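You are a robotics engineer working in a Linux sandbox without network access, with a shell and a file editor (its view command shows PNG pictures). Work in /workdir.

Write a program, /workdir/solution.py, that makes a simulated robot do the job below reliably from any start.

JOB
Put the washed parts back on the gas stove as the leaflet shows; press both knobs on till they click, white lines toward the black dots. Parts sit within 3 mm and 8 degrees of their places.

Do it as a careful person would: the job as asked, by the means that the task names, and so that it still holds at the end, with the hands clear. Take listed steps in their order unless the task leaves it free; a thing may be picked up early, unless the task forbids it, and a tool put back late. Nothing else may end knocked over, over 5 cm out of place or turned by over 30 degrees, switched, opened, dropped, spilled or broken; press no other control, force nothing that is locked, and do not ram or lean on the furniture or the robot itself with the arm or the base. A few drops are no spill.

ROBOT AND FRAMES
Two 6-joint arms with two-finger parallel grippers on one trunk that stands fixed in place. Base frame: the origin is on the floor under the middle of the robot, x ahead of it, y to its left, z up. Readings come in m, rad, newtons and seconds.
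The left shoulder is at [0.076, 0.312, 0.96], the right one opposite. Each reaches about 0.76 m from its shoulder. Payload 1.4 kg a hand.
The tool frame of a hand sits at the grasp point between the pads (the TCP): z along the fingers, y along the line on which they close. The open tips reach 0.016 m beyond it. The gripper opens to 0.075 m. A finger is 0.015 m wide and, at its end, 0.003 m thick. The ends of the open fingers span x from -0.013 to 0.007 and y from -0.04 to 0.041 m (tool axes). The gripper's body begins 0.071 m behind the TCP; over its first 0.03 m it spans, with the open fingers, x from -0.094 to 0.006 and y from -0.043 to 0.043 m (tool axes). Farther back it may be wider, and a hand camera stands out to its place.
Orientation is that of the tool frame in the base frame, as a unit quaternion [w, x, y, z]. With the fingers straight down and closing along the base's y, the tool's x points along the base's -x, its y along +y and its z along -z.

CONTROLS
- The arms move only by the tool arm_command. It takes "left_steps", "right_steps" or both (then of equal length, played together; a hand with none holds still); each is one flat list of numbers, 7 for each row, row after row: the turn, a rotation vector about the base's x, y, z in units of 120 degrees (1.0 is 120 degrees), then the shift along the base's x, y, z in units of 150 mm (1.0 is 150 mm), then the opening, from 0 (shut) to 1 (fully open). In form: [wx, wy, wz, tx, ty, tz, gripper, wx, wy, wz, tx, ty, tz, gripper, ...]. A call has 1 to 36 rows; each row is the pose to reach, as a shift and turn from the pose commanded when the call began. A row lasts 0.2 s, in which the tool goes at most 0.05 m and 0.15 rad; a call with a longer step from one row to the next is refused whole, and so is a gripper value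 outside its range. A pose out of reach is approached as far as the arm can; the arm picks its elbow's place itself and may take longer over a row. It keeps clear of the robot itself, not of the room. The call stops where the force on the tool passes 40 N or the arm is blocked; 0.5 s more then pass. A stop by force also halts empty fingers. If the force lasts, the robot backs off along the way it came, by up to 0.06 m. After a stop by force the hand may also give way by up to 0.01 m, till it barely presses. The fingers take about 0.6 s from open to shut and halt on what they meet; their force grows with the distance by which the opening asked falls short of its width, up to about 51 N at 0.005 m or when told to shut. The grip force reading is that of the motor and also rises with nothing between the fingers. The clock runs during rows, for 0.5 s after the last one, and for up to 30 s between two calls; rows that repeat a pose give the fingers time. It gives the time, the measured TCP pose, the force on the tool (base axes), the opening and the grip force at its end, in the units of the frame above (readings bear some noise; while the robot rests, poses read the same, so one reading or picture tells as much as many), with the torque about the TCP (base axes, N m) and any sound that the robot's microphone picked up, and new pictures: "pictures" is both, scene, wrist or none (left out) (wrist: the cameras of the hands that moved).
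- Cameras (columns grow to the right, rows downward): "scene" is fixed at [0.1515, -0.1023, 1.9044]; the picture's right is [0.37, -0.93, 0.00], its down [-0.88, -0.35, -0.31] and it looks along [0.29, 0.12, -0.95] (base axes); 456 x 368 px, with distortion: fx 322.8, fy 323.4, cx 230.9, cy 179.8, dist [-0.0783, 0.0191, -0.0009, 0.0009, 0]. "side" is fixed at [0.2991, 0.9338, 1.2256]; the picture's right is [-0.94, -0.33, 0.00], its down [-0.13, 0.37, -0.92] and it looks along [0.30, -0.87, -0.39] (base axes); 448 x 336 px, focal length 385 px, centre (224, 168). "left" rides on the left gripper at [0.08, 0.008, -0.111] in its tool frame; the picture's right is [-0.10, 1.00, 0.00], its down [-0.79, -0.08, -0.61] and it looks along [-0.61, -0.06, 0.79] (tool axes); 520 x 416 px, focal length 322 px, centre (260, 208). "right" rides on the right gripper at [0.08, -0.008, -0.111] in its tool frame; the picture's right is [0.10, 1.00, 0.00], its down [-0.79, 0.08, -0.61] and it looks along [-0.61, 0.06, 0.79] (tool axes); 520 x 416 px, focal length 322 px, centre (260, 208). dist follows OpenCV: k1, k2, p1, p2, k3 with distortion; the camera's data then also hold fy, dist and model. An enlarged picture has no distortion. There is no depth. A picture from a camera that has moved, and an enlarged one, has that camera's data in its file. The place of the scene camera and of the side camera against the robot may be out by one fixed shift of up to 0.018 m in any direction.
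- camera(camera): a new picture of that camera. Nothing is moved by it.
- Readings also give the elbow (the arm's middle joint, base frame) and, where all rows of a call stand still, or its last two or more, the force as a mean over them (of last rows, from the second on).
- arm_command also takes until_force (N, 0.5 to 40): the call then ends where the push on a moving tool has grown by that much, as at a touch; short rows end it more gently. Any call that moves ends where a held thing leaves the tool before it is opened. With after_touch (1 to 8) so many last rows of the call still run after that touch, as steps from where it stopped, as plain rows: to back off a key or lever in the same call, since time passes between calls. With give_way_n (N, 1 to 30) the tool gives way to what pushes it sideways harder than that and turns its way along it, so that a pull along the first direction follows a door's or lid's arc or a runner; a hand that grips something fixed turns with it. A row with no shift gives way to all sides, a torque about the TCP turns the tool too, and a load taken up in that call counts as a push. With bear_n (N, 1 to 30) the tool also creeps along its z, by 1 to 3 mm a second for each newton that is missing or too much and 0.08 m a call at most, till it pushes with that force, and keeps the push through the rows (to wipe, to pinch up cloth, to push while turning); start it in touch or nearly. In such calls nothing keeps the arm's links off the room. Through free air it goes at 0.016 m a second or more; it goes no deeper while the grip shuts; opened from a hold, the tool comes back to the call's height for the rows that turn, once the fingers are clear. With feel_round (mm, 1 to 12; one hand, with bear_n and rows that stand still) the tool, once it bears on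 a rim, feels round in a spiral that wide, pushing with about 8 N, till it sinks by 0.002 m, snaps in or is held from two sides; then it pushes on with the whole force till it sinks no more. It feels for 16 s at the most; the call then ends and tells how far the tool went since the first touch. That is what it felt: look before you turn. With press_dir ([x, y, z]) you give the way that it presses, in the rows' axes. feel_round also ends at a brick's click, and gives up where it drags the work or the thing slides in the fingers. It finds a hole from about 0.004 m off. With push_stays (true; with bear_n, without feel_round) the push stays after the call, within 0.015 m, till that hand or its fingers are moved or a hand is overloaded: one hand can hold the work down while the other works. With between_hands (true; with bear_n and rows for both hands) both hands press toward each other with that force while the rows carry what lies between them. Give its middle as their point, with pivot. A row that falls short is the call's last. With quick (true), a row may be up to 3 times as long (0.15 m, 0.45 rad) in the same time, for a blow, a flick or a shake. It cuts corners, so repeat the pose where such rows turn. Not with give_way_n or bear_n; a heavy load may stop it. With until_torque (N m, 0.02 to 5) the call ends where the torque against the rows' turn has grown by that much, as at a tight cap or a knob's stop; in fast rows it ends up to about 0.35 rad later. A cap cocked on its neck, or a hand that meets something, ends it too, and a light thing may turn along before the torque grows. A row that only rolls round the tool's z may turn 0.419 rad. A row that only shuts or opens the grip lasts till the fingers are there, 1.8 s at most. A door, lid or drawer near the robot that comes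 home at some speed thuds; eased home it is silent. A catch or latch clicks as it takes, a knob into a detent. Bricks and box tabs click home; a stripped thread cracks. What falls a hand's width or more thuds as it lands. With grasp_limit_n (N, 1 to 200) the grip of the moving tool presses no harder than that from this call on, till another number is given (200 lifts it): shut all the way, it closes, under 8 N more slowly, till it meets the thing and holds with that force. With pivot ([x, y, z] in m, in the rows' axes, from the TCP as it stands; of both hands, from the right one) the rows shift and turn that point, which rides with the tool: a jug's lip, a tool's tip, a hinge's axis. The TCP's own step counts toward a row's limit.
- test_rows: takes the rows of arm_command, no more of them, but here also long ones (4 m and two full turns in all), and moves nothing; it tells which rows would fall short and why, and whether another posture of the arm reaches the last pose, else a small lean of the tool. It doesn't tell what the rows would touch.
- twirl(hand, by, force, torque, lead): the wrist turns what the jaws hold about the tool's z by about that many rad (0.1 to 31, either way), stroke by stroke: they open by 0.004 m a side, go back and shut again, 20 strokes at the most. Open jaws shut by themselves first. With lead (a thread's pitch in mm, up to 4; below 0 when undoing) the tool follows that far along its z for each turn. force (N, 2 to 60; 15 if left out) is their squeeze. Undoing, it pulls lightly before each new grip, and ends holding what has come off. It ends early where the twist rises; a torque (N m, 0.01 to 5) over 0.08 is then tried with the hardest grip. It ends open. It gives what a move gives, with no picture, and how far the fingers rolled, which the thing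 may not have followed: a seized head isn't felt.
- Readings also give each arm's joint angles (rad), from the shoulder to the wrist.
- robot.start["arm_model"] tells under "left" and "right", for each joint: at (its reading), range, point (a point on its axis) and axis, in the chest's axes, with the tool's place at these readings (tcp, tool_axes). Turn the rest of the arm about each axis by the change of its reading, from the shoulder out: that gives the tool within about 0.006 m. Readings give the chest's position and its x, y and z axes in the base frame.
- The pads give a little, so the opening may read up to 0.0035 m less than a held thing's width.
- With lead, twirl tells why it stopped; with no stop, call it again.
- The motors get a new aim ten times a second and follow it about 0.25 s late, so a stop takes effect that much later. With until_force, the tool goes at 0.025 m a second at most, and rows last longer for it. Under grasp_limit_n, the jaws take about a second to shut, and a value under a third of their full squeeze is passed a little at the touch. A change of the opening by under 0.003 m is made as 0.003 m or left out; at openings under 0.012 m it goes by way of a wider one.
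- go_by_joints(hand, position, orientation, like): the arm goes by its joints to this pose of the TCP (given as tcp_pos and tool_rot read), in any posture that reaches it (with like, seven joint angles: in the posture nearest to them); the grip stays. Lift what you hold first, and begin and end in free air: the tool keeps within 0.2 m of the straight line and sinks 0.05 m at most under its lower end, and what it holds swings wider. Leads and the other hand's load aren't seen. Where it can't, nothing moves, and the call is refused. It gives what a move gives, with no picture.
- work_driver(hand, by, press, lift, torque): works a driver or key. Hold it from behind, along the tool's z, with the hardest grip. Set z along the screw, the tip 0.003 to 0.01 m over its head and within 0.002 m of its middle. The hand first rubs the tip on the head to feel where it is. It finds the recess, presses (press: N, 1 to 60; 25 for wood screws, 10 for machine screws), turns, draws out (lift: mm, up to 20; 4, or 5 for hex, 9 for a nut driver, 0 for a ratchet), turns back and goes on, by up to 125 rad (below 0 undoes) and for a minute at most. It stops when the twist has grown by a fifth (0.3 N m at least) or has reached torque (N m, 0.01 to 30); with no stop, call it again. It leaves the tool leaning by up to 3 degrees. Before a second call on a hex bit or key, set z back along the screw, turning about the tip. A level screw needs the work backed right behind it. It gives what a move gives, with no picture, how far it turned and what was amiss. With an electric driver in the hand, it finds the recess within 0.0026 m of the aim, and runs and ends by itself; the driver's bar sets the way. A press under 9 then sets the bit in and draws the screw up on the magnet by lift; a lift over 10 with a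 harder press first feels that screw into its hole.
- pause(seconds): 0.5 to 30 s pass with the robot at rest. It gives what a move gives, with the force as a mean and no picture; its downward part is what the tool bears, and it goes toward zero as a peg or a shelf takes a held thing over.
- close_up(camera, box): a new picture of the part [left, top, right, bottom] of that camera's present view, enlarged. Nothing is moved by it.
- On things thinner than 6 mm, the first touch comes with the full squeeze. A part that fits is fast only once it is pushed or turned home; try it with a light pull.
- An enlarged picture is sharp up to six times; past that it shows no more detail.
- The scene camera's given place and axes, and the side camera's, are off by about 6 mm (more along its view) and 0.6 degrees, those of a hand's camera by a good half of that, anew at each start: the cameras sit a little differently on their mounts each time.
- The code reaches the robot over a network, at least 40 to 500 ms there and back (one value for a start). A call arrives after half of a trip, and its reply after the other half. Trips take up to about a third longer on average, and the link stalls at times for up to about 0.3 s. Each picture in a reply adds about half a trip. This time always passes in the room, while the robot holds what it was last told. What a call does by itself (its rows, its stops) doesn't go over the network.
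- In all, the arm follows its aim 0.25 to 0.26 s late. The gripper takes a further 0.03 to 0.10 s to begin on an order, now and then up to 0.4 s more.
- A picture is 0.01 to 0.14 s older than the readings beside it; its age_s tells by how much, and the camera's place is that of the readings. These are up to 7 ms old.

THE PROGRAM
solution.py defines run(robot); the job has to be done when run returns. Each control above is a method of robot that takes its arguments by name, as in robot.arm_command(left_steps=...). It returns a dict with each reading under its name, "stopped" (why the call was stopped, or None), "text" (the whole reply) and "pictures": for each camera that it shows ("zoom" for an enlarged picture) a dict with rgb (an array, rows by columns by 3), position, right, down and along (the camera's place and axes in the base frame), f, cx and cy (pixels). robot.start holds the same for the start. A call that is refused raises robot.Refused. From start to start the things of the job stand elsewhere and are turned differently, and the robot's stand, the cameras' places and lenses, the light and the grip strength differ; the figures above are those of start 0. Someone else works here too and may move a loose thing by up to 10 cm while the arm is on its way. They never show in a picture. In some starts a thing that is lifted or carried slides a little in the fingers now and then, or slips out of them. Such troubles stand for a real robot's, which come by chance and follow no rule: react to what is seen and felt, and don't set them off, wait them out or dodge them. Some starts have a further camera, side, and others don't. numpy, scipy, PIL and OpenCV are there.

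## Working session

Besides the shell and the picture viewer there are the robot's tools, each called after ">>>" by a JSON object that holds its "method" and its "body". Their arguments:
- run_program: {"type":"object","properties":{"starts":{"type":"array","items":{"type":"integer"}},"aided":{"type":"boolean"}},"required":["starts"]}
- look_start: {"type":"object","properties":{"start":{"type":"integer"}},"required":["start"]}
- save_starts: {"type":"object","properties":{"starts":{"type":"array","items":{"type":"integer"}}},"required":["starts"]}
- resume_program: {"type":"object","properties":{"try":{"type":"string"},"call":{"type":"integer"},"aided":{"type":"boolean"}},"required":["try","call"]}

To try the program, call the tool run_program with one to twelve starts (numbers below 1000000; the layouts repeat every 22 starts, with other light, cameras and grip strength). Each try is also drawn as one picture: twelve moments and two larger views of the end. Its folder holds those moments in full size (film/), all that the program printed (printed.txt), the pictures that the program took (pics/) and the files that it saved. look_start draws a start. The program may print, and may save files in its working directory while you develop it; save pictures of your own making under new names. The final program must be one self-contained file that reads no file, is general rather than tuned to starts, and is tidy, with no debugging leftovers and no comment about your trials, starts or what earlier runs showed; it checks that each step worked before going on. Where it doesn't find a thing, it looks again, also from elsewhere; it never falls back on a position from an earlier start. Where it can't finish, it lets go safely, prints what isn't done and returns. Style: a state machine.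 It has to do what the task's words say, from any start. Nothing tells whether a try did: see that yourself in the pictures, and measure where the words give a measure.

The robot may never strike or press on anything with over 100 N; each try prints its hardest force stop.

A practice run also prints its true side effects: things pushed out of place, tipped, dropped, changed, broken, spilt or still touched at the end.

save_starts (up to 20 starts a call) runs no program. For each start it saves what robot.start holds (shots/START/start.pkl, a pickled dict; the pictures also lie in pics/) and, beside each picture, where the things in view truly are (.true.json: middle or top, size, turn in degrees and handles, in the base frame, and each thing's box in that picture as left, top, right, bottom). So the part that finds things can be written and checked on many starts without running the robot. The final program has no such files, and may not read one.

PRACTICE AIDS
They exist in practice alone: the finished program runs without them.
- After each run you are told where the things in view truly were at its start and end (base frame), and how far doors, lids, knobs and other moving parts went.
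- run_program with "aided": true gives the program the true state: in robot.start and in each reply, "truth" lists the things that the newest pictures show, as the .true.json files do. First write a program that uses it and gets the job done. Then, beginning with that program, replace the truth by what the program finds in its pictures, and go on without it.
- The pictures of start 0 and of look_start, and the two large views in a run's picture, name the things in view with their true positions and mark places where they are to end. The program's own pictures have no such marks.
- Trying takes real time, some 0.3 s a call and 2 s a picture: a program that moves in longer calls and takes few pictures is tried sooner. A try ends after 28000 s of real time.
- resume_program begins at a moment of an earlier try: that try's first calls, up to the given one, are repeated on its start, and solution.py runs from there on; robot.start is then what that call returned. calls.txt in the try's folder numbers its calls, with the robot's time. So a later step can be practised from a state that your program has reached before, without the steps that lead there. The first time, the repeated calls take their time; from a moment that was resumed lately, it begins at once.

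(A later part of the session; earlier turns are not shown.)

```bash
cd /workdir; cat src/i_task.py
```

```text
# ---------------------------------------------------------------- the job

def ball(centre, radius):
    return centre + radius * np.vstack([np.eye(3), -np.eye(3)])


def likeliest_hole(stuck_at):
    """The offset at which a hidden hole most likely lies, given those at which a part did not go in."""
    spots = lattice((-4, 4), (-4, 4), (0,), 0.25) * MM

    def bell(centre, width):
        return np.exp(-0.5 * np.sum((spots - centre)[:, :2] ** 2, 1) / width ** 2)

    return spots[np.argmax(bell(0, 1.0 * MM) * np.prod([1 - 0.3 * bell(spot, 0.7 * MM) for spot in stuck_at], 0))]


class Job:
    """A state machine: each state is a method that does one step, checks it and returns the next state.

    wake -> survey -> calibrate -> choose -> look -> plan -> approach -> take -> carry -> align -> insert
    -> confirm (-> press) -> release -> check -> choose ... -> inspect -> finish. A stopped move leads to recover.
    """
    MOST_TRIES, MOST_MISSES, MOST_MISHAPS = 12, 7, 20
    STOVE_VIEWS = ((-0.12, 0.12, 0.11, -25, 18), (-0.12, 0.02, 0.08, -60, 22), (-0.09, 0.07, 0.09, 0, 32),
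                   (-0.14, 0.06, 0.15, -20, 15), (-0.1, 0.1, 0.13, -40, 28))     # over the stove: x, y, z, heading, lean

    def __init__(self, robot):
        self.robot = robot
        self.arms = [Arm(robot, name) for name in ("left", "right")]
        self.boxes = survey_boxes(robot.start["pictures"]["scene"])
        self.parked, self.calibrated = set(), set()
        self.table = self.part = self.route = self.grasp = None
        self.hold = self.place = self.place_name = None
        self.clearest = 0.0     # the best score with which the part at hand has been seen from close by
        self.stuck_at = []      # where, beside its place, it has failed to go in
        self.mishaps = self.fresh_starts = self.inspections = self.misses = self.glances = 0

    def run(self):
        state = self.wake
        while state:
            state = self.step(state)

    def step(self, state):
        try:
            return state()
        except (Mishap, self.robot.Refused, ValueError, cv2.error) as trouble:
            self.arm = getattr(trouble, "arm", self.arm)
            print(f"Trouble with the {self.arm.name} arm: {trouble}")
            print(__import__("traceback").format_exc() * (not isinstance(trouble, Mishap)))  #D
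            self.mishaps += 1
            return self.recover if self.mishaps < self.MOST_MISHAPS + 4 else self.report

    # -- helpers

    def terrain(self):
        return self.table.terrain() if self.table else Terrain(TABLE_HEIGHT + 0.1)

    def park(self, *arms):
        for arm in arms:
            if arm not in self.parked:
                arm.travel(facing((0.1, 0.52 * arm.sign, 1.0), 70 * DEG * arm.sign, 0), self.terrain(), opening=75)
                self.parked.add(arm)

    def use(self, arm):
        self.park(*(other for other in self.arms if other is not arm))
        self.parked.discard(arm)
        self.arm = arm

    def overview(self):
        """A picture of the whole table from above. If the stove has moved, what is known moves with it."""
        self.park(*self.arms)
        view = mosaic([self.robot.close_up(camera="scene", box=box)["pictures"]["zoom"] for box in self.boxes])
        if self.table:
            fit = follow_stove(self.table.stove, view)
            self.note("stove followed", fit, self.table.stove)  #D
            if fit.score > 0.3 and length(difference(fit.pose, self.table.stove) / spread(1.5, 1, 1, 0.4)) > 1:
                self.table.move_stove(fit.pose)
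                self.calibrated.clear()
                for arm in self.arms:
                    arm.calibration.distrust()
        return view

    def screens(self, *without):
        """The parts whose places are known, as things that hide what lies behind them."""
        return [(part.kind.shape, part.pose, 1.5 * MM) for part in self.table.parts
                if part.pose is not None and part not in without]

    def close_up(self, T, margin):
        """An enlarged view of the part at hand, expected at this pose."""
        kind = self.part.kind
        view = View(self.arm.close_up(ball(apply(T, kind.middle), kind.radius + margin)))
        return self.arm.aim([view], self.screens(self.part))[0]

    def sight_stove(self, close_ups=(), screens=()):
        """Correct the arm's idea of its pose by the stove in its pictures; true if it was seen about where expected."""
        arm, stove = self.arm, self.table.stove
        views = arm.aim([View(arm.picture()), *close_ups], [*self.screens(), *screens])
        from_above = views[0].eye[2] - stove[2, 3] > 0.035
        doubt = arm.doubt_at(stove[:3, 3])
        fit = refind_stove(stove, views, doubt)
        if fit.score < 0.45 and from_above:
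            fit = refind_stove(stove, views, doubt + np.diag(spread(12, 12, 2.5, 1.5) ** 2))
        noise = fit.covariance + np.diag(spread(0.2, 0.2, 0.05, 0.05) ** 2)
        step = difference(fit.pose, stove)
        surprise = step @ np.linalg.solve(doubt + noise, step)
        believed = fit.score > 0.45 and (surprise < 40 or from_above and fit.merit > (90 if surprise < 150 else 180))
        if believed:
            if surprise > 150:
                arm.calibration.distrust()
            arm.learn(stove, fit.pose, noise)
        arm.aim(views, self.screens(self.part))
        self.note("stove" + " IGNORED" * (not believed) + " z%.0f" % surprise, fit, stove, views[0])  #D
        return believed and surprise < 150

    def holding(self):
        return self.arm.loaded and abs(self.arm.width + 1 - self.grasp.grip.width) < 3.5

    def held_pose(self):
        return self.arm.tool @ inverse(self.hold)

    def see_in_hand(self, *other_holds):
        """Measure how the part sits in the fingers, where it may have slid or swung."""
        arm, kind = self.arm, self.part.kind
        view = self.close_up(self.held_pose(), 0.014)
        if not self.holding():
            raise Mishap(arm, f"the {self.part.name} is not gripped as it was")
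        fit = max((track(kind, view, arm.tool @ inverse(hold), spread(2, 2, 4, 4)) for hold in (self.hold, *other_holds)),
                  key=lambda fit: fit.merit)
        if fit.score < max(0.5, 0.85 * self.clearest):
            slid = [arm.tool @ pose((x, 0, z), turn([0, swing * DEG, 0])) @ inverse(self.hold) for swing in range(-48, 49, 8)
                    for x, z in itertools.product((-0.008, 0, 0.008), repeat=2)]
            others = [track(kind, view, T, spread(2, 2, 4, 4)) for _, T in matches(kind.shape, slid, view, 6 * MM, MM)[:3]]
            fit = max([fit] + [other for other in others if other.merit > 1.1 * fit.merit], key=lambda fit: fit.merit)
        self.note("in hand", fit, self.held_pose(), view, kind)  #D
        if fit.score < 0.38:
            raise Mishap(arm, f"the {self.part.name} is not to be seen in the hand")
        self.hold, self.clearest = inverse(fit.pose) @ arm.tool, fit.score
        return view

    def entry(self):
        return self.part.kind.entry if self.place_name == "seat" else 0

    def sweep(self):
        return self.part.kind.sweep * (1 + self.misses % 2 / 2) if self.place_name == "seat" else 0

    def forward(self):
        return Posture(self.arm.base, self.goal()).out

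    def goal(self, height=0.0):
        """The tool's pose with the part at this height over its place."""
        return shifted(self.place @ self.hold, height * UP)

    def aim(self, height=0.0):
        """The goal, moved to where the part is best set down to find its way in."""
        return shifted(self.goal(height), likeliest_hole(self.stuck_at) - self.sweep() * self.forward())

    def viewpoint(self):
        """A pose from which the hand's camera sees the part, from another side at each try."""
        arm, part = self.arm, self.part
        azimuth = np.arctan2(*(part.middle - arm.base)[1::-1])
        nearest = 0.13 if part.kind is SUPPORT else 0.08
        options = np.array(list(itertools.product(range(-45, 46, 15), range(0, 56, 5), (0, 0.04, 0.1, 0.17))))
        tools = np.array([backed(facing(part.middle, azimuth + swing * DEG, lean * DEG), nearest + farther) for swing, lean, farther in options])
        wanted = ((-30, 0, 30)[part.tries % 3], 0, 0)
        return tools[np.argmin(tool_costs(arm, tools, 75, self.terrain(), 0) + np.sum(((options - wanted) / (35, 30, 0.03)) ** 2, 1))]

    def identify(self, view):
        """Fit the part near where it is thought to be, however it lies."""
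        part, kind, sigma = self.part, self.part.kind, spread(8, 8, 6, 10)
        if kind is SUPPORT:
            turned = [part.pose @ pose(rotation=about_z(yaw * DEG)) for yaw in range(-45, 45, 5)]
            guesses = [part.pose] + [T for _, T in matches(kind.shape, turned, view, 25 * MM, 3 * MM)[:1]]
            return max((fit_support(T, [view], 15 * MM) for T in guesses), key=lambda fit: fit.merit)
        spot = np.r_[part.middle[:2], apply(part.pose, kind.shape.sparse_cloud)[:, 2].min()]
        spots = [spot] + [spot + height * UP for height in (0.012, 0.024) if spot[2] > self.table.stove[2, 3] - 0.01]
        fit = max((recognise(kind, view, guesses, 25 * MM, sigma) for guesses in
                   ([part.pose], [T for at in spots for T in stances(kind, at, range(0, 61, 15))])), key=lambda fit: fit.credit)
        if fit.score < 0.6 or part.lost_at:
            fallen = recognise(kind, view, stances(kind, spot, range(75, 181, 15)), 25 * MM, sigma)
            fit = fallen if fallen.credit > 1.1 * fit.credit + 3 else fit
        return right_way_up(kind, fit, view, sigma) if kind in CROWNS + CAPS and kind.shown_by(fit) else fit

    def not_there(self):
        """Look from above again; if the hand has been here in vain before, its aim may be at fault."""
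        if self.table.vain_visits(self.part.kind, self.part.pose):
            self.calibrated.discard(self.arm)
            self.arm.calibration.distrust()
        self.part.not_found_at.append(self.part.middle)
        return self.survey

    def note(self, *what):  #D
        pass  #D
  #D
    # -- states: getting to know the table

    def wake(self):
        for arm in self.arms:
            if not arm.find_mount():
                self.park(arm)
                arm.find_mount()
        return self.survey

    def survey(self):
        view = self.overview()
        if self.table is None:
            stove = find_stove(view)
            self.note("stove in scene", stove)  #D
            if stove.score < 0.3:
                return self.start_afresh
            self.table = Table(stove.pose, [fit.pose for fit in find_boards(view, stove.pose) if fit.score > 0.3])
        self.table.locate(view)
        return self.calibrate

    def calibrate(self):
        for arm in self.arms[::-1]:
            if arm in self.calibrated:
                continue
            self.use(arm)
            sightings = 0
            for x, y, z, heading, lean in self.STOVE_VIEWS:
                if sightings < 3:
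                    tool = facing(apply(self.table.stove, (x, y * arm.sign, z)), heading * DEG * arm.sign, lean * DEG)
                    arm.travel(tool, self.terrain())
                    sightings += self.sight_stove()
            if sightings < 2:
                return self.start_afresh
            self.calibrated.add(arm)
        return self.choose

    def start_afresh(self):
        self.park(*self.arms)
        self.table, self.calibrated = None, set()
        for arm in self.arms:
            arm.calibration = Calibration(arm.base)
        self.fresh_starts += 1
        return self.survey if self.fresh_starts < 3 else self.finish

    # -- states: taking a part

    def choose(self):
        self.part = part = next((part for part in self.table.parts if not part.seated), None)
        if part is None:
            return self.inspect
        part.tries += 1
        if part.tries > self.MOST_TRIES or self.mishaps >= self.MOST_MISHAPS:
            return self.finish
        if part.pose is None:
            return self.survey
        self.route = Route(self.table, self.arms, part)
        grasp = self.route.best_grasp(None if self.arm in self.parked else self.arm)
        self.use(grasp.arm if grasp else min(self.arms, key=lambda arm: flat_distance(arm.base, part.middle)))
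        return self.look

    def look(self):
        arm, part, kind = self.arm, self.part, self.part.kind
        on_stove = self.table.on_stove(part.middle)
        arm.travel(self.viewpoint(), self.terrain(), opening=75)
        view = self.close_up(part.pose, 0.03)
        if on_stove:
            self.sight_stove()
            arm.aim([view], self.screens(part))
        fit = self.identify(view)
        self.note("look", fit, part.pose, view, kind)  #D
        if not kind.shown_by(fit):
            return self.not_there()
        part.pose = fit.pose
        part.seated = self.table.in_place(part)
        if part.seated:
            return self.choose
        drop = self.table.ground().drop(apply(part.pose, kind.shape.cloud))
        self.note("drop %.1f" % (drop / MM))  #D
        if abs(drop) < 0.012 and not on_stove:
            before = arm.tool
            arm.learn(shifted(part.pose, -drop * UP), part.pose, np.diag(spread(100, 1.5, 30, 30) ** 2))
            part.pose = arm.tool @ inverse(before) @ part.pose
        self.clearest = fit.score
        return self.plan

    def plan(self):
        self.grasp = self.route.best_grasp(self.arm)
        if self.grasp is None:
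            return self.not_there()
        return self.approach if self.grasp.arm is self.arm else self.choose

    def approach(self):
        arm, part = self.arm, self.part
        arm.travel(backed(part.pose @ self.grasp.tool, 0.033), self.terrain(), opening=self.grasp.opening)
        view = self.close_up(part.pose, 0.015)
        fit = track(part.kind, view, part.pose, spread(3, 3, 1.5, 2))
        self.note("approach", fit, part.pose, view, part.kind)  #D
        if fit.score > max(0.38, 0.55 * self.clearest):
            part.pose, self.clearest = fit.pose, fit.score
            return self.take
        fit = self.identify(view)
        self.note("second look", fit, part.pose, view, part.kind)  #D
        arm.move(backed(arm.tool, 0.04))
        if not part.kind.shown_by(fit) or part.tries >= self.MOST_TRIES:
            return self.choose
        part.pose, part.tries = fit.pose, part.tries + 1
        return self.plan

    def take(self):
        arm, part, grasp = self.arm, self.part, self.grasp
        tool = part.pose @ grasp.tool
        arm.move(backed(tool, 0.01), pace=0.015)
        arm.settle(backed(tool, 0.004), 2 * MM, 1)
        arm.settle(tool, 1.2 * MM, 3)
        arm.trace("take", tool)  #D
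        self.hold = inverse(part.pose) @ arm.tool
        arm.grip(0)
        if not self.holding():
            if not arm.loaded:
                part.not_found_at.append(part.middle)
            part.failed.append((grasp.grip, grasp.twist))
            arm.grip(grasp.opening)
            arm.move(backed(tool, 0.05))
            return self.choose
        self.hold[:3, 3] -= self.hold[:3, 1] * (self.hold[:3, 1] @ (self.hold[:3, 3] - grasp.tool[:3, 3]))
        lifted = shifted(arm.tool, self.route.rise * UP)
        part.pose, part.clicked, part.lost_at, part.not_found_at = None, False, [], []
        arm.clicked = False
        arm.move(lifted, pace=0.01)
        arm.settle(lifted, 4 * MM, 2)
        arm.clicked = False
        arm.allow_for_sag()
        self.see_in_hand(*[grasp.shut] * (not np.allclose(grasp.shut, grasp.tool)))
        self.misses, self.stuck_at = 0, []
        return self.carry

    # -- states: putting it in its place

    def carry(self):
        arm, kind = self.arm, self.part.kind
        names = ("seat", "rest") if self.misses < self.MOST_MISSES else ("rest",)
        self.place_name, self.place = self.route.best_place(self.grasp, self.hold, names)
        if self.place is None:
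            return self.let_go
        self.glances = 0
        load = apply(inverse(self.hold), kind.shape.sparse_cloud)
        arm.travel(self.aim(self.entry() + 0.014), self.terrain(), load)
        return self.align

    def align(self):
        arm, kind = self.arm, self.part.kind
        self.sight_stove([self.see_in_hand()], [(kind.shape, self.held_pose(), 1.5 * MM)])
        if not kind.period:
            self.place = self.place @ pose(rotation=about_z(yaw_of(inverse(self.place) @ self.held_pose())))
        self.glances += 1
        if self.glances == 1 and not np.isfinite(self.route.release_costs(self.place_name, self.grasp, self.goal()[None])[0]):
            name, place = self.route.best_place(self.grasp, self.hold, ("seat", "rest"))
            if place is None or name != self.place_name or length(difference(place, self.place)[3:]) > 15 * DEG:
                return self.carry
        hover = self.aim(self.entry() + 3.5 * MM)
        miss = arm.miss(hover)
        arm.trace("seen", self.goal())  #D
        if self.glances > 1 and (length(miss[:2]) < 1.1 * MM and length(miss[3:]) < 1.3 * DEG or self.glances > 3):
            return self.insert
        arm.sink(hover, 7)
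        return self.align if self.place_name == "seat" else self.insert

    def insert(self):
        """Lower the part until it is in or bears on something; one with a sweep is slid on until it drops in."""
        arm, goal, forward = self.arm, self.goal(), self.forward()
        arm.clicked = False
        free_lag, free_force = arm.lag, arm.force[2]
        step = arm.miss(self.aim())
        offset, touched = -arm.miss(goal)[:3], []
        step[2] = -min(offset[2] + 1.5 * MM, 5.5 * MM)
        for _ in range(16):
            arm.nudge(step, 3 * MM)
            arm.trace("down" if step[2] else "slide", goal)  #D
            offset = -arm.miss(goal)[:3]
            touched += [offset] if offset[2] < self.entry() + MM else []
            skidding = touched and flat_distance(offset, touched[0]) > 3 * MM + 2 * self.sweep()
            bearing = arm.lag - free_lag > (4.5 if self.sweep() else 5.5) * MM or arm.force[2] - free_force > 11
            sliding = self.sweep() and offset[2] > self.entry() - 2.5 * MM and offset @ forward < self.sweep()
            if offset[2] < 0.8 * MM or skidding or bearing and not sliding:
                break
            step = np.r_[1.5 * MM * forward if bearing else -min(offset[2] + 1.5 * MM, 5.5 * MM) * UP, 0, 0, 0]
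        self.stuck_at += touched[::max(1, len(touched) // 2)] or [offset]
        return self.confirm if self.place_name == "seat" else self.release

    def confirm(self):
        kind = self.part.kind
        self.see_in_hand()
        miss = difference(self.held_pose(), self.place)
        gap = (apply(self.held_pose(), kind.shape.sparse_cloud) - apply(self.place, kind.shape.sparse_cloud))[:, 2].max()
        self.note("gap %.1f" % (gap / MM), Fit(self.held_pose()), self.place)  #D
        if gap > min(kind.entry - 2 * MM, 7.5 * MM) or kind is KNOB and abs(miss[5]) > 6 * DEG and not self.arm.clicked:
            return self.retry
        return self.press if kind is KNOB else self.release

    def press(self):
        arm = self.arm
        for _ in range(12):
            if arm.clicked or length(arm.force) > 31:
                break
            arm.nudge(np.r_[-3 * MM * UP, 0, 0, 0], 3 * MM)
            arm.trace("press", self.goal())  #D
        return self.release if arm.clicked else self.retry

    def retry(self):
        arm = self.arm
        arm.move(shifted(arm.tool, max(self.goal(self.entry() + 0.011)[2, 3] - arm.tool[2, 3], 0.004) * UP), pace=0.01)
        self.misses += 1
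        self.glances = 0
        if self.misses < self.MOST_MISSES:
            return self.align
        self.part.failed.append((self.grasp.grip, self.grasp.twist))
        return self.carry

    def release(self):
        arm, part = self.arm, self.part
        part.pose, part.clicked = self.held_pose(), arm.clicked
        arm.nudge(0.7 * difference(arm.reading, arm.command))
        arm.grip(self.grasp.grip.opening)
        arm.move(backed(arm.tool, 0.045))
        arm.allow_for_sag()
        if tilt_of(self.place) > 10 * DEG:
            part.lost_at = [self.table.ground().under(part.middle)]
        return self.check if self.place_name == "seat" else self.choose

    def check(self):
        part, kind = self.part, self.part.kind
        view = self.close_up(part.pose, 0.015)
        self.sight_stove([view])
        fit = max((track(kind, view, guess, spread(2, 3, 3, 3)) for guess in (part.pose, self.place)), key=lambda fit: fit.merit)
        self.note("placed", fit, self.place, view, kind)  #D
        if fit.score > 0.4:
            part.pose = fit.pose
            part.seated = self.table.in_place(part)
        return self.choose

    # -- states: trouble, and the end

    def recover(self):
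        """After a stopped move: get clear, then go on with the part in the hand or look for it."""
        arm, part = self.arm, self.part
        self.parked.discard(arm)
        if arm.opening > 0:
            arm.move(shifted(backed(arm.tool, 0.03), 0.01 * UP))
            return self.survey
        if arm.clicked and part.kind is KNOB:
            return self.release
        if not arm.loaded or not self.holding() or self.misses >= self.MOST_MISSES or self.mishaps >= self.MOST_MISHAPS:
            return self.let_go
        self.misses += 3
        arm.move(shifted(arm.tool, 0.02 * UP))
        self.see_in_hand()
        return self.carry

    def let_go(self):
        """Lower what the hand may still hold onto whatever lies under it, and open."""
        arm, part = self.arm, self.part
        held = self.held_pose()
        part.pose, part.lost_at = None, [self.table.ground().under(apply(held, part.kind.middle))]
        if arm.loaded:
            points = np.vstack([apply(held, part.kind.shape.sparse_cloud), apply(arm.tool, hand_cloud(round(arm.width)))])
            lowered = shifted(arm.tool, -max(self.terrain().clearance_below(points) - 2 * MM, 0) * UP)
            try:
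                arm.move(lowered, pace=0.005, until_force=20)
            except Mishap:
                pass
            arm.grip(self.grasp.opening)
        arm.move(shifted(backed(arm.tool, 0.03), 0.015 * UP))
        return self.survey

    def inspect(self):
        """Look the finished stove over from above; what is in doubt is looked at from close by."""
        self.inspections += 1
        view = self.overview()
        for part in self.table.parts:
            if part.kind not in BODIES + CROWNS:
                view.screens = self.screens(part)
                fit = track(part.kind, view, self.table.seat(part), spread(1.5, 0.5, 1, 3))
                self.note("inspect " + part.name, fit, self.table.seat(part))  #D
                part.seated = self.inspections > 1 or fit.score > 0.35 and flat_distance(fit.pose[:3, 3], self.table.seat(part)[:3, 3]) < 4.5 * MM
        return self.finish if all(part.seated for part in self.table.parts) else self.choose

    def finish(self):
        self.park(*self.arms)
        return self.report

    def report(self):
        if self.table is None:
            print("Not done: the stove was not found.")
        for part in self.table.parts if self.table else ():
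            if not part.seated:
                print(f"Not done: the {part.name} is not in its place.")


def run(robot):
    Job(robot).run()
```

```bash
cd /workdir; cat src/f_arm.py
```

```text
# ---------------------------------------------------------------- the arms

class Posture:
    """The joints of an arm that put its tool at a pose, or at each pose of a stack."""
    UPPER_ARM, FOREARM, FULL_STRETCH = 0.264, np.hypot(0.245, 0.06), 0.506

    def __init__(self, base, T):
        self.base, self.tool = base, T
        x, y, z = (T[..., :3, k] for k in range(3))
        self.wrist = T[..., :3, 3] - 0.044 * x - 0.1663 * z
        away = self.wrist - base
        self.azimuth = np.arctan2(away[..., 1], away[..., 0])
        self.out = np.stack([np.cos(self.azimuth), np.sin(self.azimuth), 0 * self.azimuth], -1)
        self.across = np.cross(UP, self.out)
        self.side = np.arcsin(np.clip(np.sum(z * self.across, -1), -1, 1))
        self.pitch = np.arctan2(np.sum(z * self.out, -1), -z[..., 2])
        self.hinge = self.in_plane(self.pitch)
        self.roll = np.arctan2(np.sum(self.hinge * y, -1), -np.sum(self.hinge * x, -1))
        radial = np.hypot(away[..., 0], away[..., 1]) - 0.02 - 0.074 * np.sin(self.pitch)
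        height = away[..., 2] + 0.074 * np.cos(self.pitch)
        self.stretch = np.hypot(radial, height)
        self.rise = np.arctan2(height, radial)
        self.upper_rise = self.rise + self.corner(self.UPPER_ARM, self.FOREARM)
        self.bend = self.rise - self.corner(self.FOREARM, self.UPPER_ARM) - np.arctan2(0.06, 0.245) + np.pi / 2 - self.pitch

    def in_plane(self, rise):
        return np.cos(rise)[..., None] * self.out + np.sin(rise)[..., None] * UP

    def corner(self, near, far):
        return np.arccos(np.clip((near ** 2 + self.stretch ** 2 - far ** 2) / (2 * near * self.stretch), -1, 1))

    def strain(self):
        """Zero for an easy posture, about one for each limit that is near, infinite beyond one."""
        nearness = np.stack([(self.stretch - 0.45) / (self.FULL_STRETCH - 0.45), (0.26 - self.stretch) / 0.06,
                             (abs(self.roll) - 1.5) / 0.47, (abs(self.bend) - 1.2) / 0.22, (abs(self.side) - 0.6) / 0.6])
        return np.where(nearness.max(0) > 1, np.inf, np.sum(np.maximum(nearness, 0) ** 3, 0))

    def error_rates(self):
        """How the tool's true pose departs from the reading for each unit of each known kind of error."""
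        tcp, R = self.tool[..., :3, 3], self.tool[..., :3, :3]
        shoulder = self.base + 0.02 * self.out
        level = [0 * tcp + axis for axis in np.eye(3)]
        pitches = [shoulder, shoulder + self.UPPER_ARM * self.in_plane(self.upper_rise),
                   shoulder + self.stretch[..., None] * self.in_plane(self.rise)]
        loaded = [(point, self.across) for point in pitches] + [(self.wrist, self.hinge)]
        weight = tcp + R @ (-0.044, 0, -0.11)

        def swing(point, axis):
            return np.concatenate([np.cross(axis, tcp - point), axis], -1)

        def slide(axis):
            return np.concatenate([axis, 0 * axis], -1)

        rates = [swing(*joint) for joint in loaded + [(self.wrist, R[..., 2])]]
        rates += [swing(point, axis) * np.sum(np.cross(UP, weight - point) * axis, -1)[..., None] / 0.4 for point, axis in loaded]
        for point, axes in ((self.base, level), (tcp, [R[..., k] for k in range(3)]), (tcp, level)):
            rates += [slide(axis) for axis in axes] + [swing(point, axis) for axis in axes]
        return np.stack(rates, -1)


def wrist_rotation(azimuth, pitch, side, roll):
    return Rotation.from_euler("ZYX", [azimuth, -pitch, side]).as_matrix() @ np.diag([-1.0, 1.0, -1.0]) @ about_z(roll)


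def facing(position, heading, lean):
    """A tool pose with level jaws and fingers that lean toward the heading."""
    return pose(position, wrist_rotation(heading, lean, 0, 0))


class Calibration:
    """Learns from landmarks how an arm's true pose differs from its readings (a Kalman filter).

    The errors are offsets and sag of the joints, a shift and turn of the arm's base and of its tool,
    and play, which holds only until the arm has moved on.
    """
    PLAY = spread(1.0, 0.6, 0.15, 0.2)
    FIRST_DOUBT = np.diag(np.r_[np.array([1.2, 1.2, 2.5, 1.5, 1.5, 0.4, 0.4, 0.4, 0.4]) * DEG,
                                spread(20, 25, 1.5, 1.2), spread(3, 3, 0.5, 1.2), PLAY] ** 2)

    def __init__(self, base):
        self.base = base
        self.errors = np.r_[np.zeros(5), np.full(4, 0.5 * DEG), np.zeros(18)]
        self.doubt = self.FIRST_DOUBT.copy()

    def true(self, reading):
        return nudged(reading, Posture(self.base, reading).error_rates() @ self.errors)

    def reading(self, true, rounds=3):
        reading = true
        for _ in range(rounds):
            reading = nudged(true, -Posture(self.base, reading).error_rates() @ self.errors)
        return reading

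    def covariance(self, reading):
        rates = Posture(self.base, reading).error_rates()
        return rates @ self.doubt @ rates.T

    def distrust(self):
        self.doubt += 0.25 * self.FIRST_DOUBT

    def forget_play(self, distance):
        keep = np.r_[np.ones(21), np.full(6, np.exp(-distance / 0.15))]
        self.errors *= keep
        self.doubt *= np.outer(keep, keep)
        self.doubt[21:, 21:] += np.diag(self.PLAY ** 2) * (1 - keep[-1] ** 2)

    def learn(self, reading, true, noise):
        rates = Posture(self.base, reading).error_rates()
        gain = self.doubt @ rates.T @ np.linalg.inv(rates @ self.doubt @ rates.T + noise)
        self.errors += gain @ (difference(true, reading) - rates @ self.errors)
        self.doubt -= gain @ rates @ self.doubt
        self.doubt = (self.doubt + self.doubt.T) / 2


class Mishap(Exception):
    """A move did not end as it should: the arm was stopped, or what it held has gone."""

    def __init__(self, arm, why):
        super().__init__(why)
        self.arm = arm


class Arm:
    """One arm. Poses given to it and by it are true poses in the world, not readings."""
    ROW_SHIFT, ROW_TURN = 0.04, 0.13

    def __init__(self, robot, name):
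        self.robot, self.name = robot, name
        self.sign = 1 if name == "left" else -1
        self.base = np.array(robot.start["chest position"]) + (0.06, 0.3 * self.sign, 0)
        self.calibration = Calibration(self.base)
        self.reading = None
        self.clicked = False    # whether a click was heard since this was last cleared
        self.swaying = False
        self.take(robot.start)
        self.command = self.reading
        self.opening = 75.0
        self.lens = View(robot.start["pictures"][name], inverse(self.reading))
        self.mount = np.eye(4)

    def take(self, reply):
        w, x, y, z = reply[f"{self.name}_tool_rot"]
        before, self.reading = self.reading, pose(reply[f"{self.name}_tcp_pos"], Rotation.from_quat([x, y, z, w]).as_matrix())
        if before is not None:
            step = difference(self.reading, before)
            self.calibration.forget_play(length(step[:3]) + 0.15 * length(step[3:]))
        self.clicked |= any(sound in str(reply.get("heard")) for sound in ("snap", "click"))
        self.width = reply[f"{self.name}_grip_width"] / MM
        self.force = np.array(reply[f"{self.name}_contact_force"])

    @property
    def tool(self):
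        return self.calibration.true(self.reading)

    @property
    def lag(self):
        """How far the arm rests above its command: it grows as the hand presses down on something."""
        return self.reading[2, 3] - self.command[2, 3]

    @property
    def loaded(self):
        return self.opening == 0 and self.width > 2.5

    def strain(self, tools):
        return Posture(self.base, self.calibration.reading(tools, 1)).strain()

    # -- moving

    def play(self, commands, opening=None, **options):
        """Send poses as rows."""
        self.opening = self.opening if opening is None else opening
        self.swaying = True
        while commands:
            rows = []
            for command in commands[:36]:
                step = difference(command, self.command)
                if length(step[3:]) > 2.0:
                    break
                rows.append([*step[3:] / (120 * DEG), *step[:3] / 0.15, min(self.opening / 75, 1.0)])
            try:
                reply = self.robot.arm_command(**{f"{self.name}_steps": np.ravel(rows).tolist()}, **options)
            except self.robot.Refused as refusal:
                raise Mishap(self, str(refusal)) from refusal
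            self.take(reply)
            self.command, commands = commands[len(rows) - 1], commands[len(rows):]
            if reply["stopped"]:
                self.command = self.reading
                raise Mishap(self, reply["stopped"])

    def allow_for_sag(self):
        """In free air: count further moves from where the arm has come to rest, if that is far from its command."""
        if length(difference(self.command, self.reading)[:3]) > 5 * MM:
            self.command = self.reading

    def rows(self, start, end, pace):
        step = difference(end, start)
        count = int(np.ceil(max(length(step[:3]) / pace, length(step[3:]) / self.ROW_TURN, 1)))
        return [blend(start, end, (k + 1) / count) for k in range(count)]

    def within_reach(self, reading):
        """The pose leaned and drawn back toward the shoulder as far as it has to be."""
        for _ in range(2):
            posture = Posture(self.base, reading)
            too_far = max(posture.stretch - Posture.FULL_STRETCH - 0.003, 0) / np.cos(posture.rise)
            reading = nudged(reading, np.r_[-too_far * posture.out, -max(posture.bend - 1.43, 0) * posture.across])
        return reading

    def move(self, tool, pace=0.02, **options):
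        """Go to a pose in a straight line."""
        commands = self.rows(self.command, self.within_reach(self.calibration.reading(tool)), pace)
        self.play(commands + commands[-1:], **options)

    def nudge(self, step, pace=0.01):
        self.play(self.rows(self.command, nudged(self.command, step), pace))

    def miss(self, tool):
        """The step from where the hand rests to a pose."""
        return difference(self.calibration.reading(tool), self.reading)

    def settle(self, tool, tolerance, tries):
        """Correct the command until the soft joints really rest at the pose, or the hand bears on something."""
        for _ in range(tries):
            miss = self.miss(tool)
            if length(miss[:3]) < tolerance and length(miss[3:]) < 0.6 * DEG or miss[2] < 0 and self.force[2] > 14:
                return
            self.nudge(miss)

    def sink(self, tool, tries):
        """Settle from above without turning back up, so that the joints' friction keeps its direction."""
        for _ in range(tries):
            miss = self.miss(tool)
            if length(miss[:2]) < 0.6 * MM and -1.5 * MM < miss[2] < 2 * MM and length(miss[3:]) < 0.5 * DEG:
                return
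            miss[2] = np.clip(0.6 * miss[2], -6 * MM, 0) if miss[2] < 2 * MM else miss[2]
            self.nudge(miss)
            self.trace("sink", tool)  #D
            if length(difference(self.command, self.reading)[:3]) > 13 * MM:
                raise Mishap(self, "something holds the hand back")

    def trace(self, what, goal):  #D
        print(f"      {what}", (difference(self.tool, goal) / spread(1, 1, 1, 1)).round(1), "lag", (difference(self.command, self.reading)[:3] / MM).round(1), "F", self.force.round())  #D
  #D
    def grip(self, opening):
        self.play([self.command] * 2, opening)

    def travel(self, goal, terrain, load=np.zeros((0, 3)), opening=None):
        """Go to a pose in an arch over the terrain, with the points of what the hand carries."""
        points = np.vstack([hand_cloud(round(max(self.width, opening or 0))), load])
        ends = self.command, self.within_reach(self.calibration.reading(goal))
        angles = [np.array([p.azimuth, p.pitch, p.side, p.roll]) for p in (Posture(self.base, end) for end in ends)]
        run = ends[1][:3, 3] - ends[0][:3, 3]
        count = int(max(length(run) / 0.03, length(angles[1] - angles[0]) / 0.11)) + 2
        shares = np.linspace(0, 1, count)
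        path = np.array([pose(ends[0][:3, 3] + s * run, wrist_rotation(*(angles[0] + s * (angles[1] - angles[0])))) for s in shares])
        for _ in range(3):
            lifts = np.maximum(terrain.lift(apply(self.calibration.true(path), points)) + 12 * MM, 0)
            path[:, 2, 3] = arch(path[:, 2, 3] + lifts)
            path = np.array([self.within_reach(T) for T in path])
        commands = [self.command]
        for index, command in enumerate([*path, ends[1]]):
            gap = difference(command, commands[-1])
            if length(gap) > 1e-4:
                commands += self.rows(commands[-1], command, self.ROW_SHIFT)
                if index in (0, count - 1):
                    commands.append(command)
        self.play(commands[1:] + [ends[1]], opening)
        self.allow_for_sag()

    # -- seeing

    def aim(self, views, screens=()):
        """Place pictures just taken by the hand's camera in the world, behind the hand and other screens."""
        tool = self.tool
        for view in views:
            view.camera = tool @ self.mount @ inverse(self.reading) @ view.reported
            view.screens = [(hand_screen(round(self.width)), tool, 1.5 * MM), *screens]
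        return views

    def steady(self):
        """Let the soft arm come to rest, so that its camera is where the readings put it."""
        if self.swaying:
            self.take(self.robot.pause(seconds=1.3))
            self.swaying = False

    def picture(self):
        self.steady()
        return self.robot.camera(camera=self.name)["pictures"][self.name]

    def close_up(self, points):
        """An enlarged picture of the region that holds these points of the world."""
        self.steady()
        lens = self.lens
        pixels = lens.project(apply(inverse(self.tool @ self.mount), points))
        half = lens.size / 2 * np.clip((np.ptp(pixels, axis=0) / lens.size).max(), 1 / 6, 1)
        middle = np.clip((pixels.min(0) + pixels.max(0)) / 2, half, lens.size - half)
        return self.robot.close_up(camera=self.name, box=np.r_[middle - half, middle + half].tolist())["pictures"]["zoom"]

    def learn(self, landmark, seen, covariance):
        """Take into account that a landmark of known pose was seen elsewhere."""
        tool = self.tool
        carry = lever(tool[:3, 3] - landmark[:3, 3])
        self.calibration.learn(self.reading, landmark @ inverse(seen) @ tool, carry @ covariance @ carry.T)

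    def doubt_at(self, point):
        """Covariance of the pose in which the camera sees a thing at this point."""
        carry = lever(point - self.tool[:3, 3])
        return carry @ self.calibration.covariance(self.reading) @ carry.T

    def find_mount(self):
        """Learn how the camera really sits from where it sees the open fingers; true if it does see them."""
        fingers = finger_edges(round(self.width))
        view = View(self.picture(), inverse(self.reading))
        starts = []
        for depth in (0.93, 0.965, 1.0, 1.035, 1.07):
            T = pose(view.eye * (1 - depth))
            starts += [pose(swung(T, view, shift)[:3, 3]) for _, shift in best_shifts(fingers, T, view, 10 * MM, 0.5 * MM)]
        fit = max((refine(fingers, T, [view], spread(5, 5, 0.4, 0.4), np.eye(4), 1.5 * MM) for T in starts), key=lambda f: f.score)
        print(f"  mount {self.name} s{fit.score:.2f}", (difference(fit.pose, np.eye(4)) / spread(1, 1, 1, 1)).round(1))  #D
        if fit.score > 0.45:
            self.mount = inverse(fit.pose)
        return fit.score > 0.45


def arch(heights):
    """The lowest profile without a dip that stays above the heights."""
    rising = np.maximum.accumulate(heights)
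    falling = np.maximum.accumulate(heights[::-1])[::-1]
    return np.minimum(rising, falling)
```

```bash
cd /workdir; cat dev/drop.py dev/log.py dev/spy.py; cat /tmp/ovl.py /tmp/loc3.py /tmp/pl.py; cat tools/f.sh tools/ev.sh tools/pick.py tools/replan.py
```

```text
_Base=Dev
_play=Arm.play
def _dropping_play(self,commands,opening=None,**options):
    share=getattr(self,'drop_at',None)
    if share is None: return _play(self,commands,opening,**options)
    self.drop_at=None; k=int(np.clip(share*len(commands),1,min(len(commands)-1,30))); cmds=commands[:k+2]; rows=[]
    if any(length(difference(c,self.command)[3:])>2 for c in cmds): return _play(self,commands,opening,**options)
    for j,c in enumerate(cmds):
        step=difference(c,self.command); rows.append([*step[3:]/(120*DEG),*step[:3]/0.15,0 if j<k else min((self.width+12)/75,1)])
    self.swaying=True; self.take(self.robot.arm_command(**{f'{self.name}_steps':np.ravel(rows).tolist()})); self.command=self.reading
    print(f'DROP at row {k} of {len(commands)}',self.reading[:3,3].round(3))
    if self.width>30 or True: self.opening=self.width; self.play([self.command]*2)
    self.opening=0; self.width=0.0
    raise Mishap(self,'practice drop')
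Arm.play=_dropping_play
class Dev(_Base):
    """practice only: lets go of some parts in mid-carry, to exercise the recovery"""
    MOST_MISHAPS=30
    dropped=None
    def carry(s):
        if s.dropped is None: s.dropped=[]; s.rng=np.random.default_rng(int(abs(s.robot.start['left_tcp_pos'][0])*1e5))
        k=s.table.parts.index(s.part)
        if k not in s.dropped:
            s.dropped.append(k)
            if s.rng.random()<0.55: s.arm.drop_at=s.rng.uniform(0.1,0.95)
        return _Base.carry(s)
    def choose(s):
        for p in s.table.parts:
            if not p.seated and p.tries>=s.MOST_TRIES-2: print('GAVE UP',p.name); builtins.print('GAVE UP',p.name); return s.finish
        return _Base.choose(s)

import base64, zlib, builtins, traceback
_LOG=open('log.txt','w')
def print(*a): builtins.print(*a,file=_LOG,flush=True)
_U=spread(1,1,1,1)
def _fmt(v,n=1): return '['+' '.join(f'{x:.{n}f}' for x in v)+']'
class Dev(Job):
    stop_after=None
    def note(s,what,fit=None,ref=None,view=None,kind=None):
        n=len(s.robot.calls); txt=f'  #{n} {what}'
        if fit is not None:
            if fit.score: txt+=f' s{fit.score:.2f} m{fit.merit:.0f}'
            if ref is not None: txt+=' '+_fmt(difference(fit.pose,ref)/_U)
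            if kind is not None: txt+=f' tilt{tilt_of(fit.pose)/DEG:.0f}'
        print(txt)
        if view is not None:
            s.shots.append(dict(n=n,what=what,jpg=cv2.imencode('.png',view.rgb)[1],focal=view.focal,centre=view.centre,camera=view.camera,reported=view.reported,
              kind=kind.name if kind else None,pose=None if fit is None else fit.pose,ref=ref,tool=s.arm.tool,width=s.arm.width,stove=s.table.stove,hold=s.hold,part=s.table.parts.index(s.part) if s.part else -1,
              others=[p.pose for p in s.table.parts]))
    def overview(s):
        v=Job.overview(s); s.overviews.append(dict(n=len(s.robot.calls),png=cv2.imencode('.png',np.clip(v.rgb,0,255).round().astype(np.uint8))[1],camera=v.camera,focal=v.focal,centre=v.centre)); return v
    def snapshot(s,state):
        idx=lambda l,x: None if x is None or x not in l else list(l).index(x)
        t=s.table; g=s.grasp
        return dict(state=state.__name__,n=len(s.robot.calls),
          arms=[{k:v for k,v in a.__dict__.items() if k not in('robot','reply','lens','calibration')}|dict(cal=dict(a.calibration.__dict__),lens=(a.lens.camera,a.lens.focal,a.lens.centre,a.lens.size)) for a in s.arms],
          parked=[a in s.parked for a in s.arms],calibrated=[a in s.calibrated for a in s.arms],
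          table=t and dict(stove=t.stove,boards=t.boards,first_seen=[(k.name,T) for k,T in t.first_seen],parts=[{k:v for k,v in p.__dict__.items() if k not in('kind','failed')} for p in t.parts]),
          part=t and idx(t.parts,s.part),arm=idx(s.arms,s.arm),
          grasp=g and s.part and g.grip in s.part.kind.grips and dict(g.__dict__,arm=idx(s.arms,g.arm),grip=idx(s.part.kind.grips,g.grip)),
          origin=s.route and s.route.origin,
          rest={k:v for k,v in s.__dict__.items() if k not in('robot','arms','parked','calibrated','table','part','arm','grasp','route','shots','snaps','overviews') and not callable(v)})
    def restore(s,robot,d):
        s.robot=robot; s.arms=[]
        for x in d['arms']:
            a=Arm.__new__(Arm); x=dict(x); cal=x.pop('cal'); lens=x.pop('lens'); a.__dict__.update(x); a.robot=robot; a.reply=robot.start
            a.calibration=Calibration(a.base); a.calibration.__dict__.update(cal); a.lens=View.__new__(View); a.lens.camera,a.lens.focal,a.lens.centre,a.lens.size=lens; s.arms.append(a)
        s.parked={a for a,p in zip(s.arms,d['parked']) if p}; s.calibrated={a for a,p in zip(s.arms,d['calibrated']) if p}
        s.table=Table(d['table']['stove'],d['table']['boards']); s.table.first_seen=[(next(k for st in LEAFLET for k in st if k.name==n),T) for n,T in d['table']['first_seen']]
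        if d.get('first'): s.table.first_view=overview_view(d['first'])
        for p,x in zip(s.table.parts,d['table']['parts']): p.__dict__.update(x)
        s.part=None if d['part'] is None else s.table.parts[d['part']]; s.arm=None if d['arm'] is None else s.arms[d['arm']]
        g=d['grasp']; s.grasp=Grasp(**dict(g,arm=s.arms[g['arm']],grip=s.part.kind.grips[g['grip']])) if g else None
        s.__dict__.update(d['rest']); s.route=None
        if s.part:
            was=s.part.pose
            if was is None: s.part.pose=pose(d['origin'])
            s.route=Route(s.table,s.arms,s.part); s.part.pose=was
        robot.calls+=[None]*d['n']
        return getattr(s,d['state'])
    def go(s,state):
        s.shots=[]; s.snaps=[]; s.overviews=[]; events=[]
        try:
            while state:
                s.snaps.append(pickle.dumps(s.snapshot(state)))
                t=next((c['reply']['t'] for c in s.robot.calls[::-1] if c and 't' in c['reply']),0)
                name=state.__name__
                if name=='look': print('==',s.part.name,s.arm.name,f't{t:.0f}')
                extra=''
                if name in('approach','carry','align'):
                    H=s.grasp.tool if name=='approach' else s.hold
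                    extra=f' g{s.part.kind.grips.index(s.grasp.grip)} lean{np.arccos(-H[2,2])/DEG:.0f} w{s.arm.width:.1f} F{_fmt(s.arm.force,0)} '+(f'c{s.grasp.cost:.1f} tw{length(difference(s.grasp.tool,s.grasp.shut)[3:])/DEG:.0f}' if name=='approach' else s.place_name if name=='align' else '')
                if name in('retry','recover','let_go','start_afresh') or name=='survey' and s.table: events.append(f"{name[:3]}{s.table.parts.index(s.part) if s.part else ''}")
                print(f'#{len(s.robot.calls)} {name}{extra}')
                state=s.step(state)
                if state and s.stop_after and s.stop_after(state): break
        except Exception: print(traceback.format_exc()); builtins.print(traceback.format_exc()[-600:])
        finally:
            if s.table: builtins.print('seated',''.join('X' if p.seated else '.' for p in s.table.parts),'tries',''.join('%x'%p.tries for p in s.table.parts),*events[:25])
            s.robot.dump(); pickle.dump(dict(shots=s.shots,snaps=s.snaps,overviews=s.overviews),open('log.pkl','wb'))
def overview_view(o):
    v=View.__new__(View); v.rgb=cv2.imdecode(o['png'],1).astype(np.float32); v.focal=o['focal']; v.centre=o['centre']; v.camera=v.reported=o['camera']
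    v.size=np.array(v.rgb.shape[1::-1]); v._slopes={}; v._fields={}; v.screens=[]; return v
RESUME=None
def run(robot):
    robot=Spy(robot)
    if RESUME:
        job=Dev.__new__(Dev); job.go(job.restore(robot,pickle.loads(zlib.decompress(base64.b64decode(RESUME)))))
    else:
        job=Dev(robot); job.go(job.wake)
import pickle, time as _time
np.set_printoptions(precision=4,suppress=True,linewidth=200)
class Spy:
    def __init__(s,robot):
        s.robot=robot; s.start=robot.start; s.Refused=robot.Refused; s.calls=[]; s.t0=_time.time(); s.wait=0
    def __getattr__(s,name):
        f=getattr(s.robot,name)
        def g(**kw):
            t=_time.time(); r=f(**kw); s.wait+=_time.time()-t
            s.calls.append(dict(name=name,kw=kw,wall=_time.time()-t,reply={k:v for k,v in r.items() if k not in('pictures',)}))
            odd=[l for l in r['text'].split('\n') if not l.startswith(('left','right','t:','chest','stops so'))]
            if name=='arm_command' and odd: print('  !',len(s.calls),odd)
            return r
        return g
    def dump(s):
        pickle.dump(s.calls,open('calls.pkl','wb')); print('wall',round(_time.time()-s.t0),'waited',round(s.wait),'cpu',round(_time.process_time()))
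exec(open('/workdir/tools/shots.py').read().split("if __name__")[0])
def ov(o):
    v=View.__new__(View); v.rgb=cv2.imdecode(o['png'],1).astype(np.float32); v.focal=o['focal']; v.centre=o['centre']; v.camera=v.reported=o['camera']
    v.size=np.array(v.rgb.shape[1::-1]); v._slopes={}; v._fields={}; v.screens=[]; return v
def runlog(run):
    L=pickle.load(open(f'/workdir/runs/{run}/log.pkl','rb')); return L,[pickle.loads(s) for s in L['snaps']]
exec(open('/tmp/ovl.py').read())
import builtins
def replay(run,ns):
    L,sn=runlog(run); first=ov(L['overviews'][0]); d0=[x for x in sn if x['table']][0]['table']
    for o in L['overviews'][1:]:
        view=ov(o); before=[x for x in sn if x['n']<o['n']][-1]; after=[x for x in sn if x['n']>=o['n']][0]
        if before['state']!='survey' or ns and not any(0<n-o['n']<8 for n in ns): continue
        d=before['table']; tb=Table(d['stove'],d['boards'])
        for p,x in zip(tb.parts,d['parts']): p.__dict__.update(x)
        tb.first_view=first; tb.first_seen=[(p.kind,x['pose']) for p,x in zip(tb.parts,d0['parts'])]
        out=[]; globals()['print']=lambda *a: out.append(' '.join(map(str,a))); t=time.time(); tb.locate(view); globals()['print']=builtins.print
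        k=tb.parts[before['part']].kind.name
        print(run,o['n'],'harder'*any('harder' in x for x in out),[x.split('burner ')[-1] for x in out if 'found '+k in x],f'{time.time()-t:.0f}s',flush=True)
for a in sys.argv[1:]: r,*n=a.split(':'); replay(r,list(map(int,n)))
exec(open('/tmp/ovl.py').read())
def world(run,n,state='plan'):
    L,sn=runlog(run); s=[x for x in sn if x['n']<=n and (state is None or x['state']==state)][-1]; arms=[]
    for x in s['arms']:
        a=Arm.__new__(Arm); a.name=x['name']; a.base=x['base']; a.sign=x['sign']; a.calibration=Calibration(a.base); a.calibration.__dict__.update(x['cal']); arms.append(a)
    tb=Table(s['table']['stove'],s['table']['boards'])
    for p,x in zip(tb.parts,s['table']['parts']): p.__dict__.update(x)
    return tb,arms,tb.parts[s['part']]
#!/bin/bash
# usage: f.sh RUN lo hi : the log between two call numbers
awk -v a=$2 -v b=$3 '{if(match($0,/#[0-9]+/)){n=substr($0,RSTART+1,RLENGTH-1)+0}} n>=a&&n<=b' /workdir/runs/$1/log.txt | grep -v "^      sink\|^  found" | cut -c1-140 | sed 's/  */ /g'
#!/bin/bash
# usage: ev.sh RUN : the main events of a run
grep "^==\|FLIP\|DROP\|GAVE\| look s\|second look\|^#.* approach\|^#.* carry\|Trouble\|placed\|harder\|  found\|retry" /workdir/runs/$1/log.txt | sed 's/ of the//; s/ burner//g; s/ F\[[^]]*\]//; s/ \[[^]]*\] tilt/ tilt/; s/  */ /g' | cut -c1-${2:-90}
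"""usage: pick.py SCALE RUN:lo-hi[:what] ... overlays of several runs in one picture"""
exec(open('/workdir/tools/shots.py').read().split("if __name__")[0])
sc=float(sys.argv[1]); ims=[];labs=[]
for a in sys.argv[2:]:
    run,rng,*w=a.split(':'); lo,hi=(list(map(int,rng.split('-')))*2)[:2]
    for s in shots(run):
        if lo<=s['n']<=hi and (s['what']!='stove' if not w else s['what'].startswith(w[0])):
            v=shotview(s); items=[(KINDS[s['kind']].shape,s['pose'])] if s['pose'] is not None and s['kind'] else [(STOVE,s['stove'])]
            ims.append(draw(v,items,sc,1.4)); labs.append(f"{run.split('start')[1]} #{s['n']} {s['what']}")
mont(ims,min(len(ims),int(1900/(520*sc))),labels=labs)
"""usage: replan.py RUNDIR...: plan each part again from the pose at which it was first seen from close by"""
exec(open('/workdir/tools/dev.py').read())
def short(k): w=k.name.split(); return w[0][0]+w[-1][:3]
for d in sys.argv[1:]:
    snaps=[pickle.loads(s) for s in pickle.load(open(d+'/log.pkl','rb'))['snaps']]; row=[]; done=set()
    for sn in snaps:
        if sn['state']!='plan' or sn['part'] in done: continue
        done.add(sn['part']); arms=[]
        for x in sn['arms']:
            a=Arm.__new__(Arm); a.name=x['name']; a.base=x['base']; a.sign=x['sign']; a.calibration=Calibration(a.base); a.calibration.__dict__.update(x['cal']); arms.append(a)
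        tb=Table(sn['table']['stove'],sn['table']['boards'])
        for p,x in zip(tb.parts,sn['table']['parts']): p.__dict__.update(x)
        p=tb.parts[sn['part']]; txt=short(p.kind)
        for leg in range(3):
            r=Route(tb,arms,p); g=r.best_grasp(None)
            if g is None: txt+=' NONE'; break
            pl=r.best_place(g,g.shut,('seat','rest'))
            txt+=f" {g.arm.name[0].upper()}{p.kind.grips.index(g.grip)}:{np.arccos(-g.shut[2,2])/DEG:.0f}"
            p.pose=pl[1]
            if pl[0]=='seat': break
        row.append(txt)
    print(d.split('start')[1],'|'.join(row),flush=True)
```

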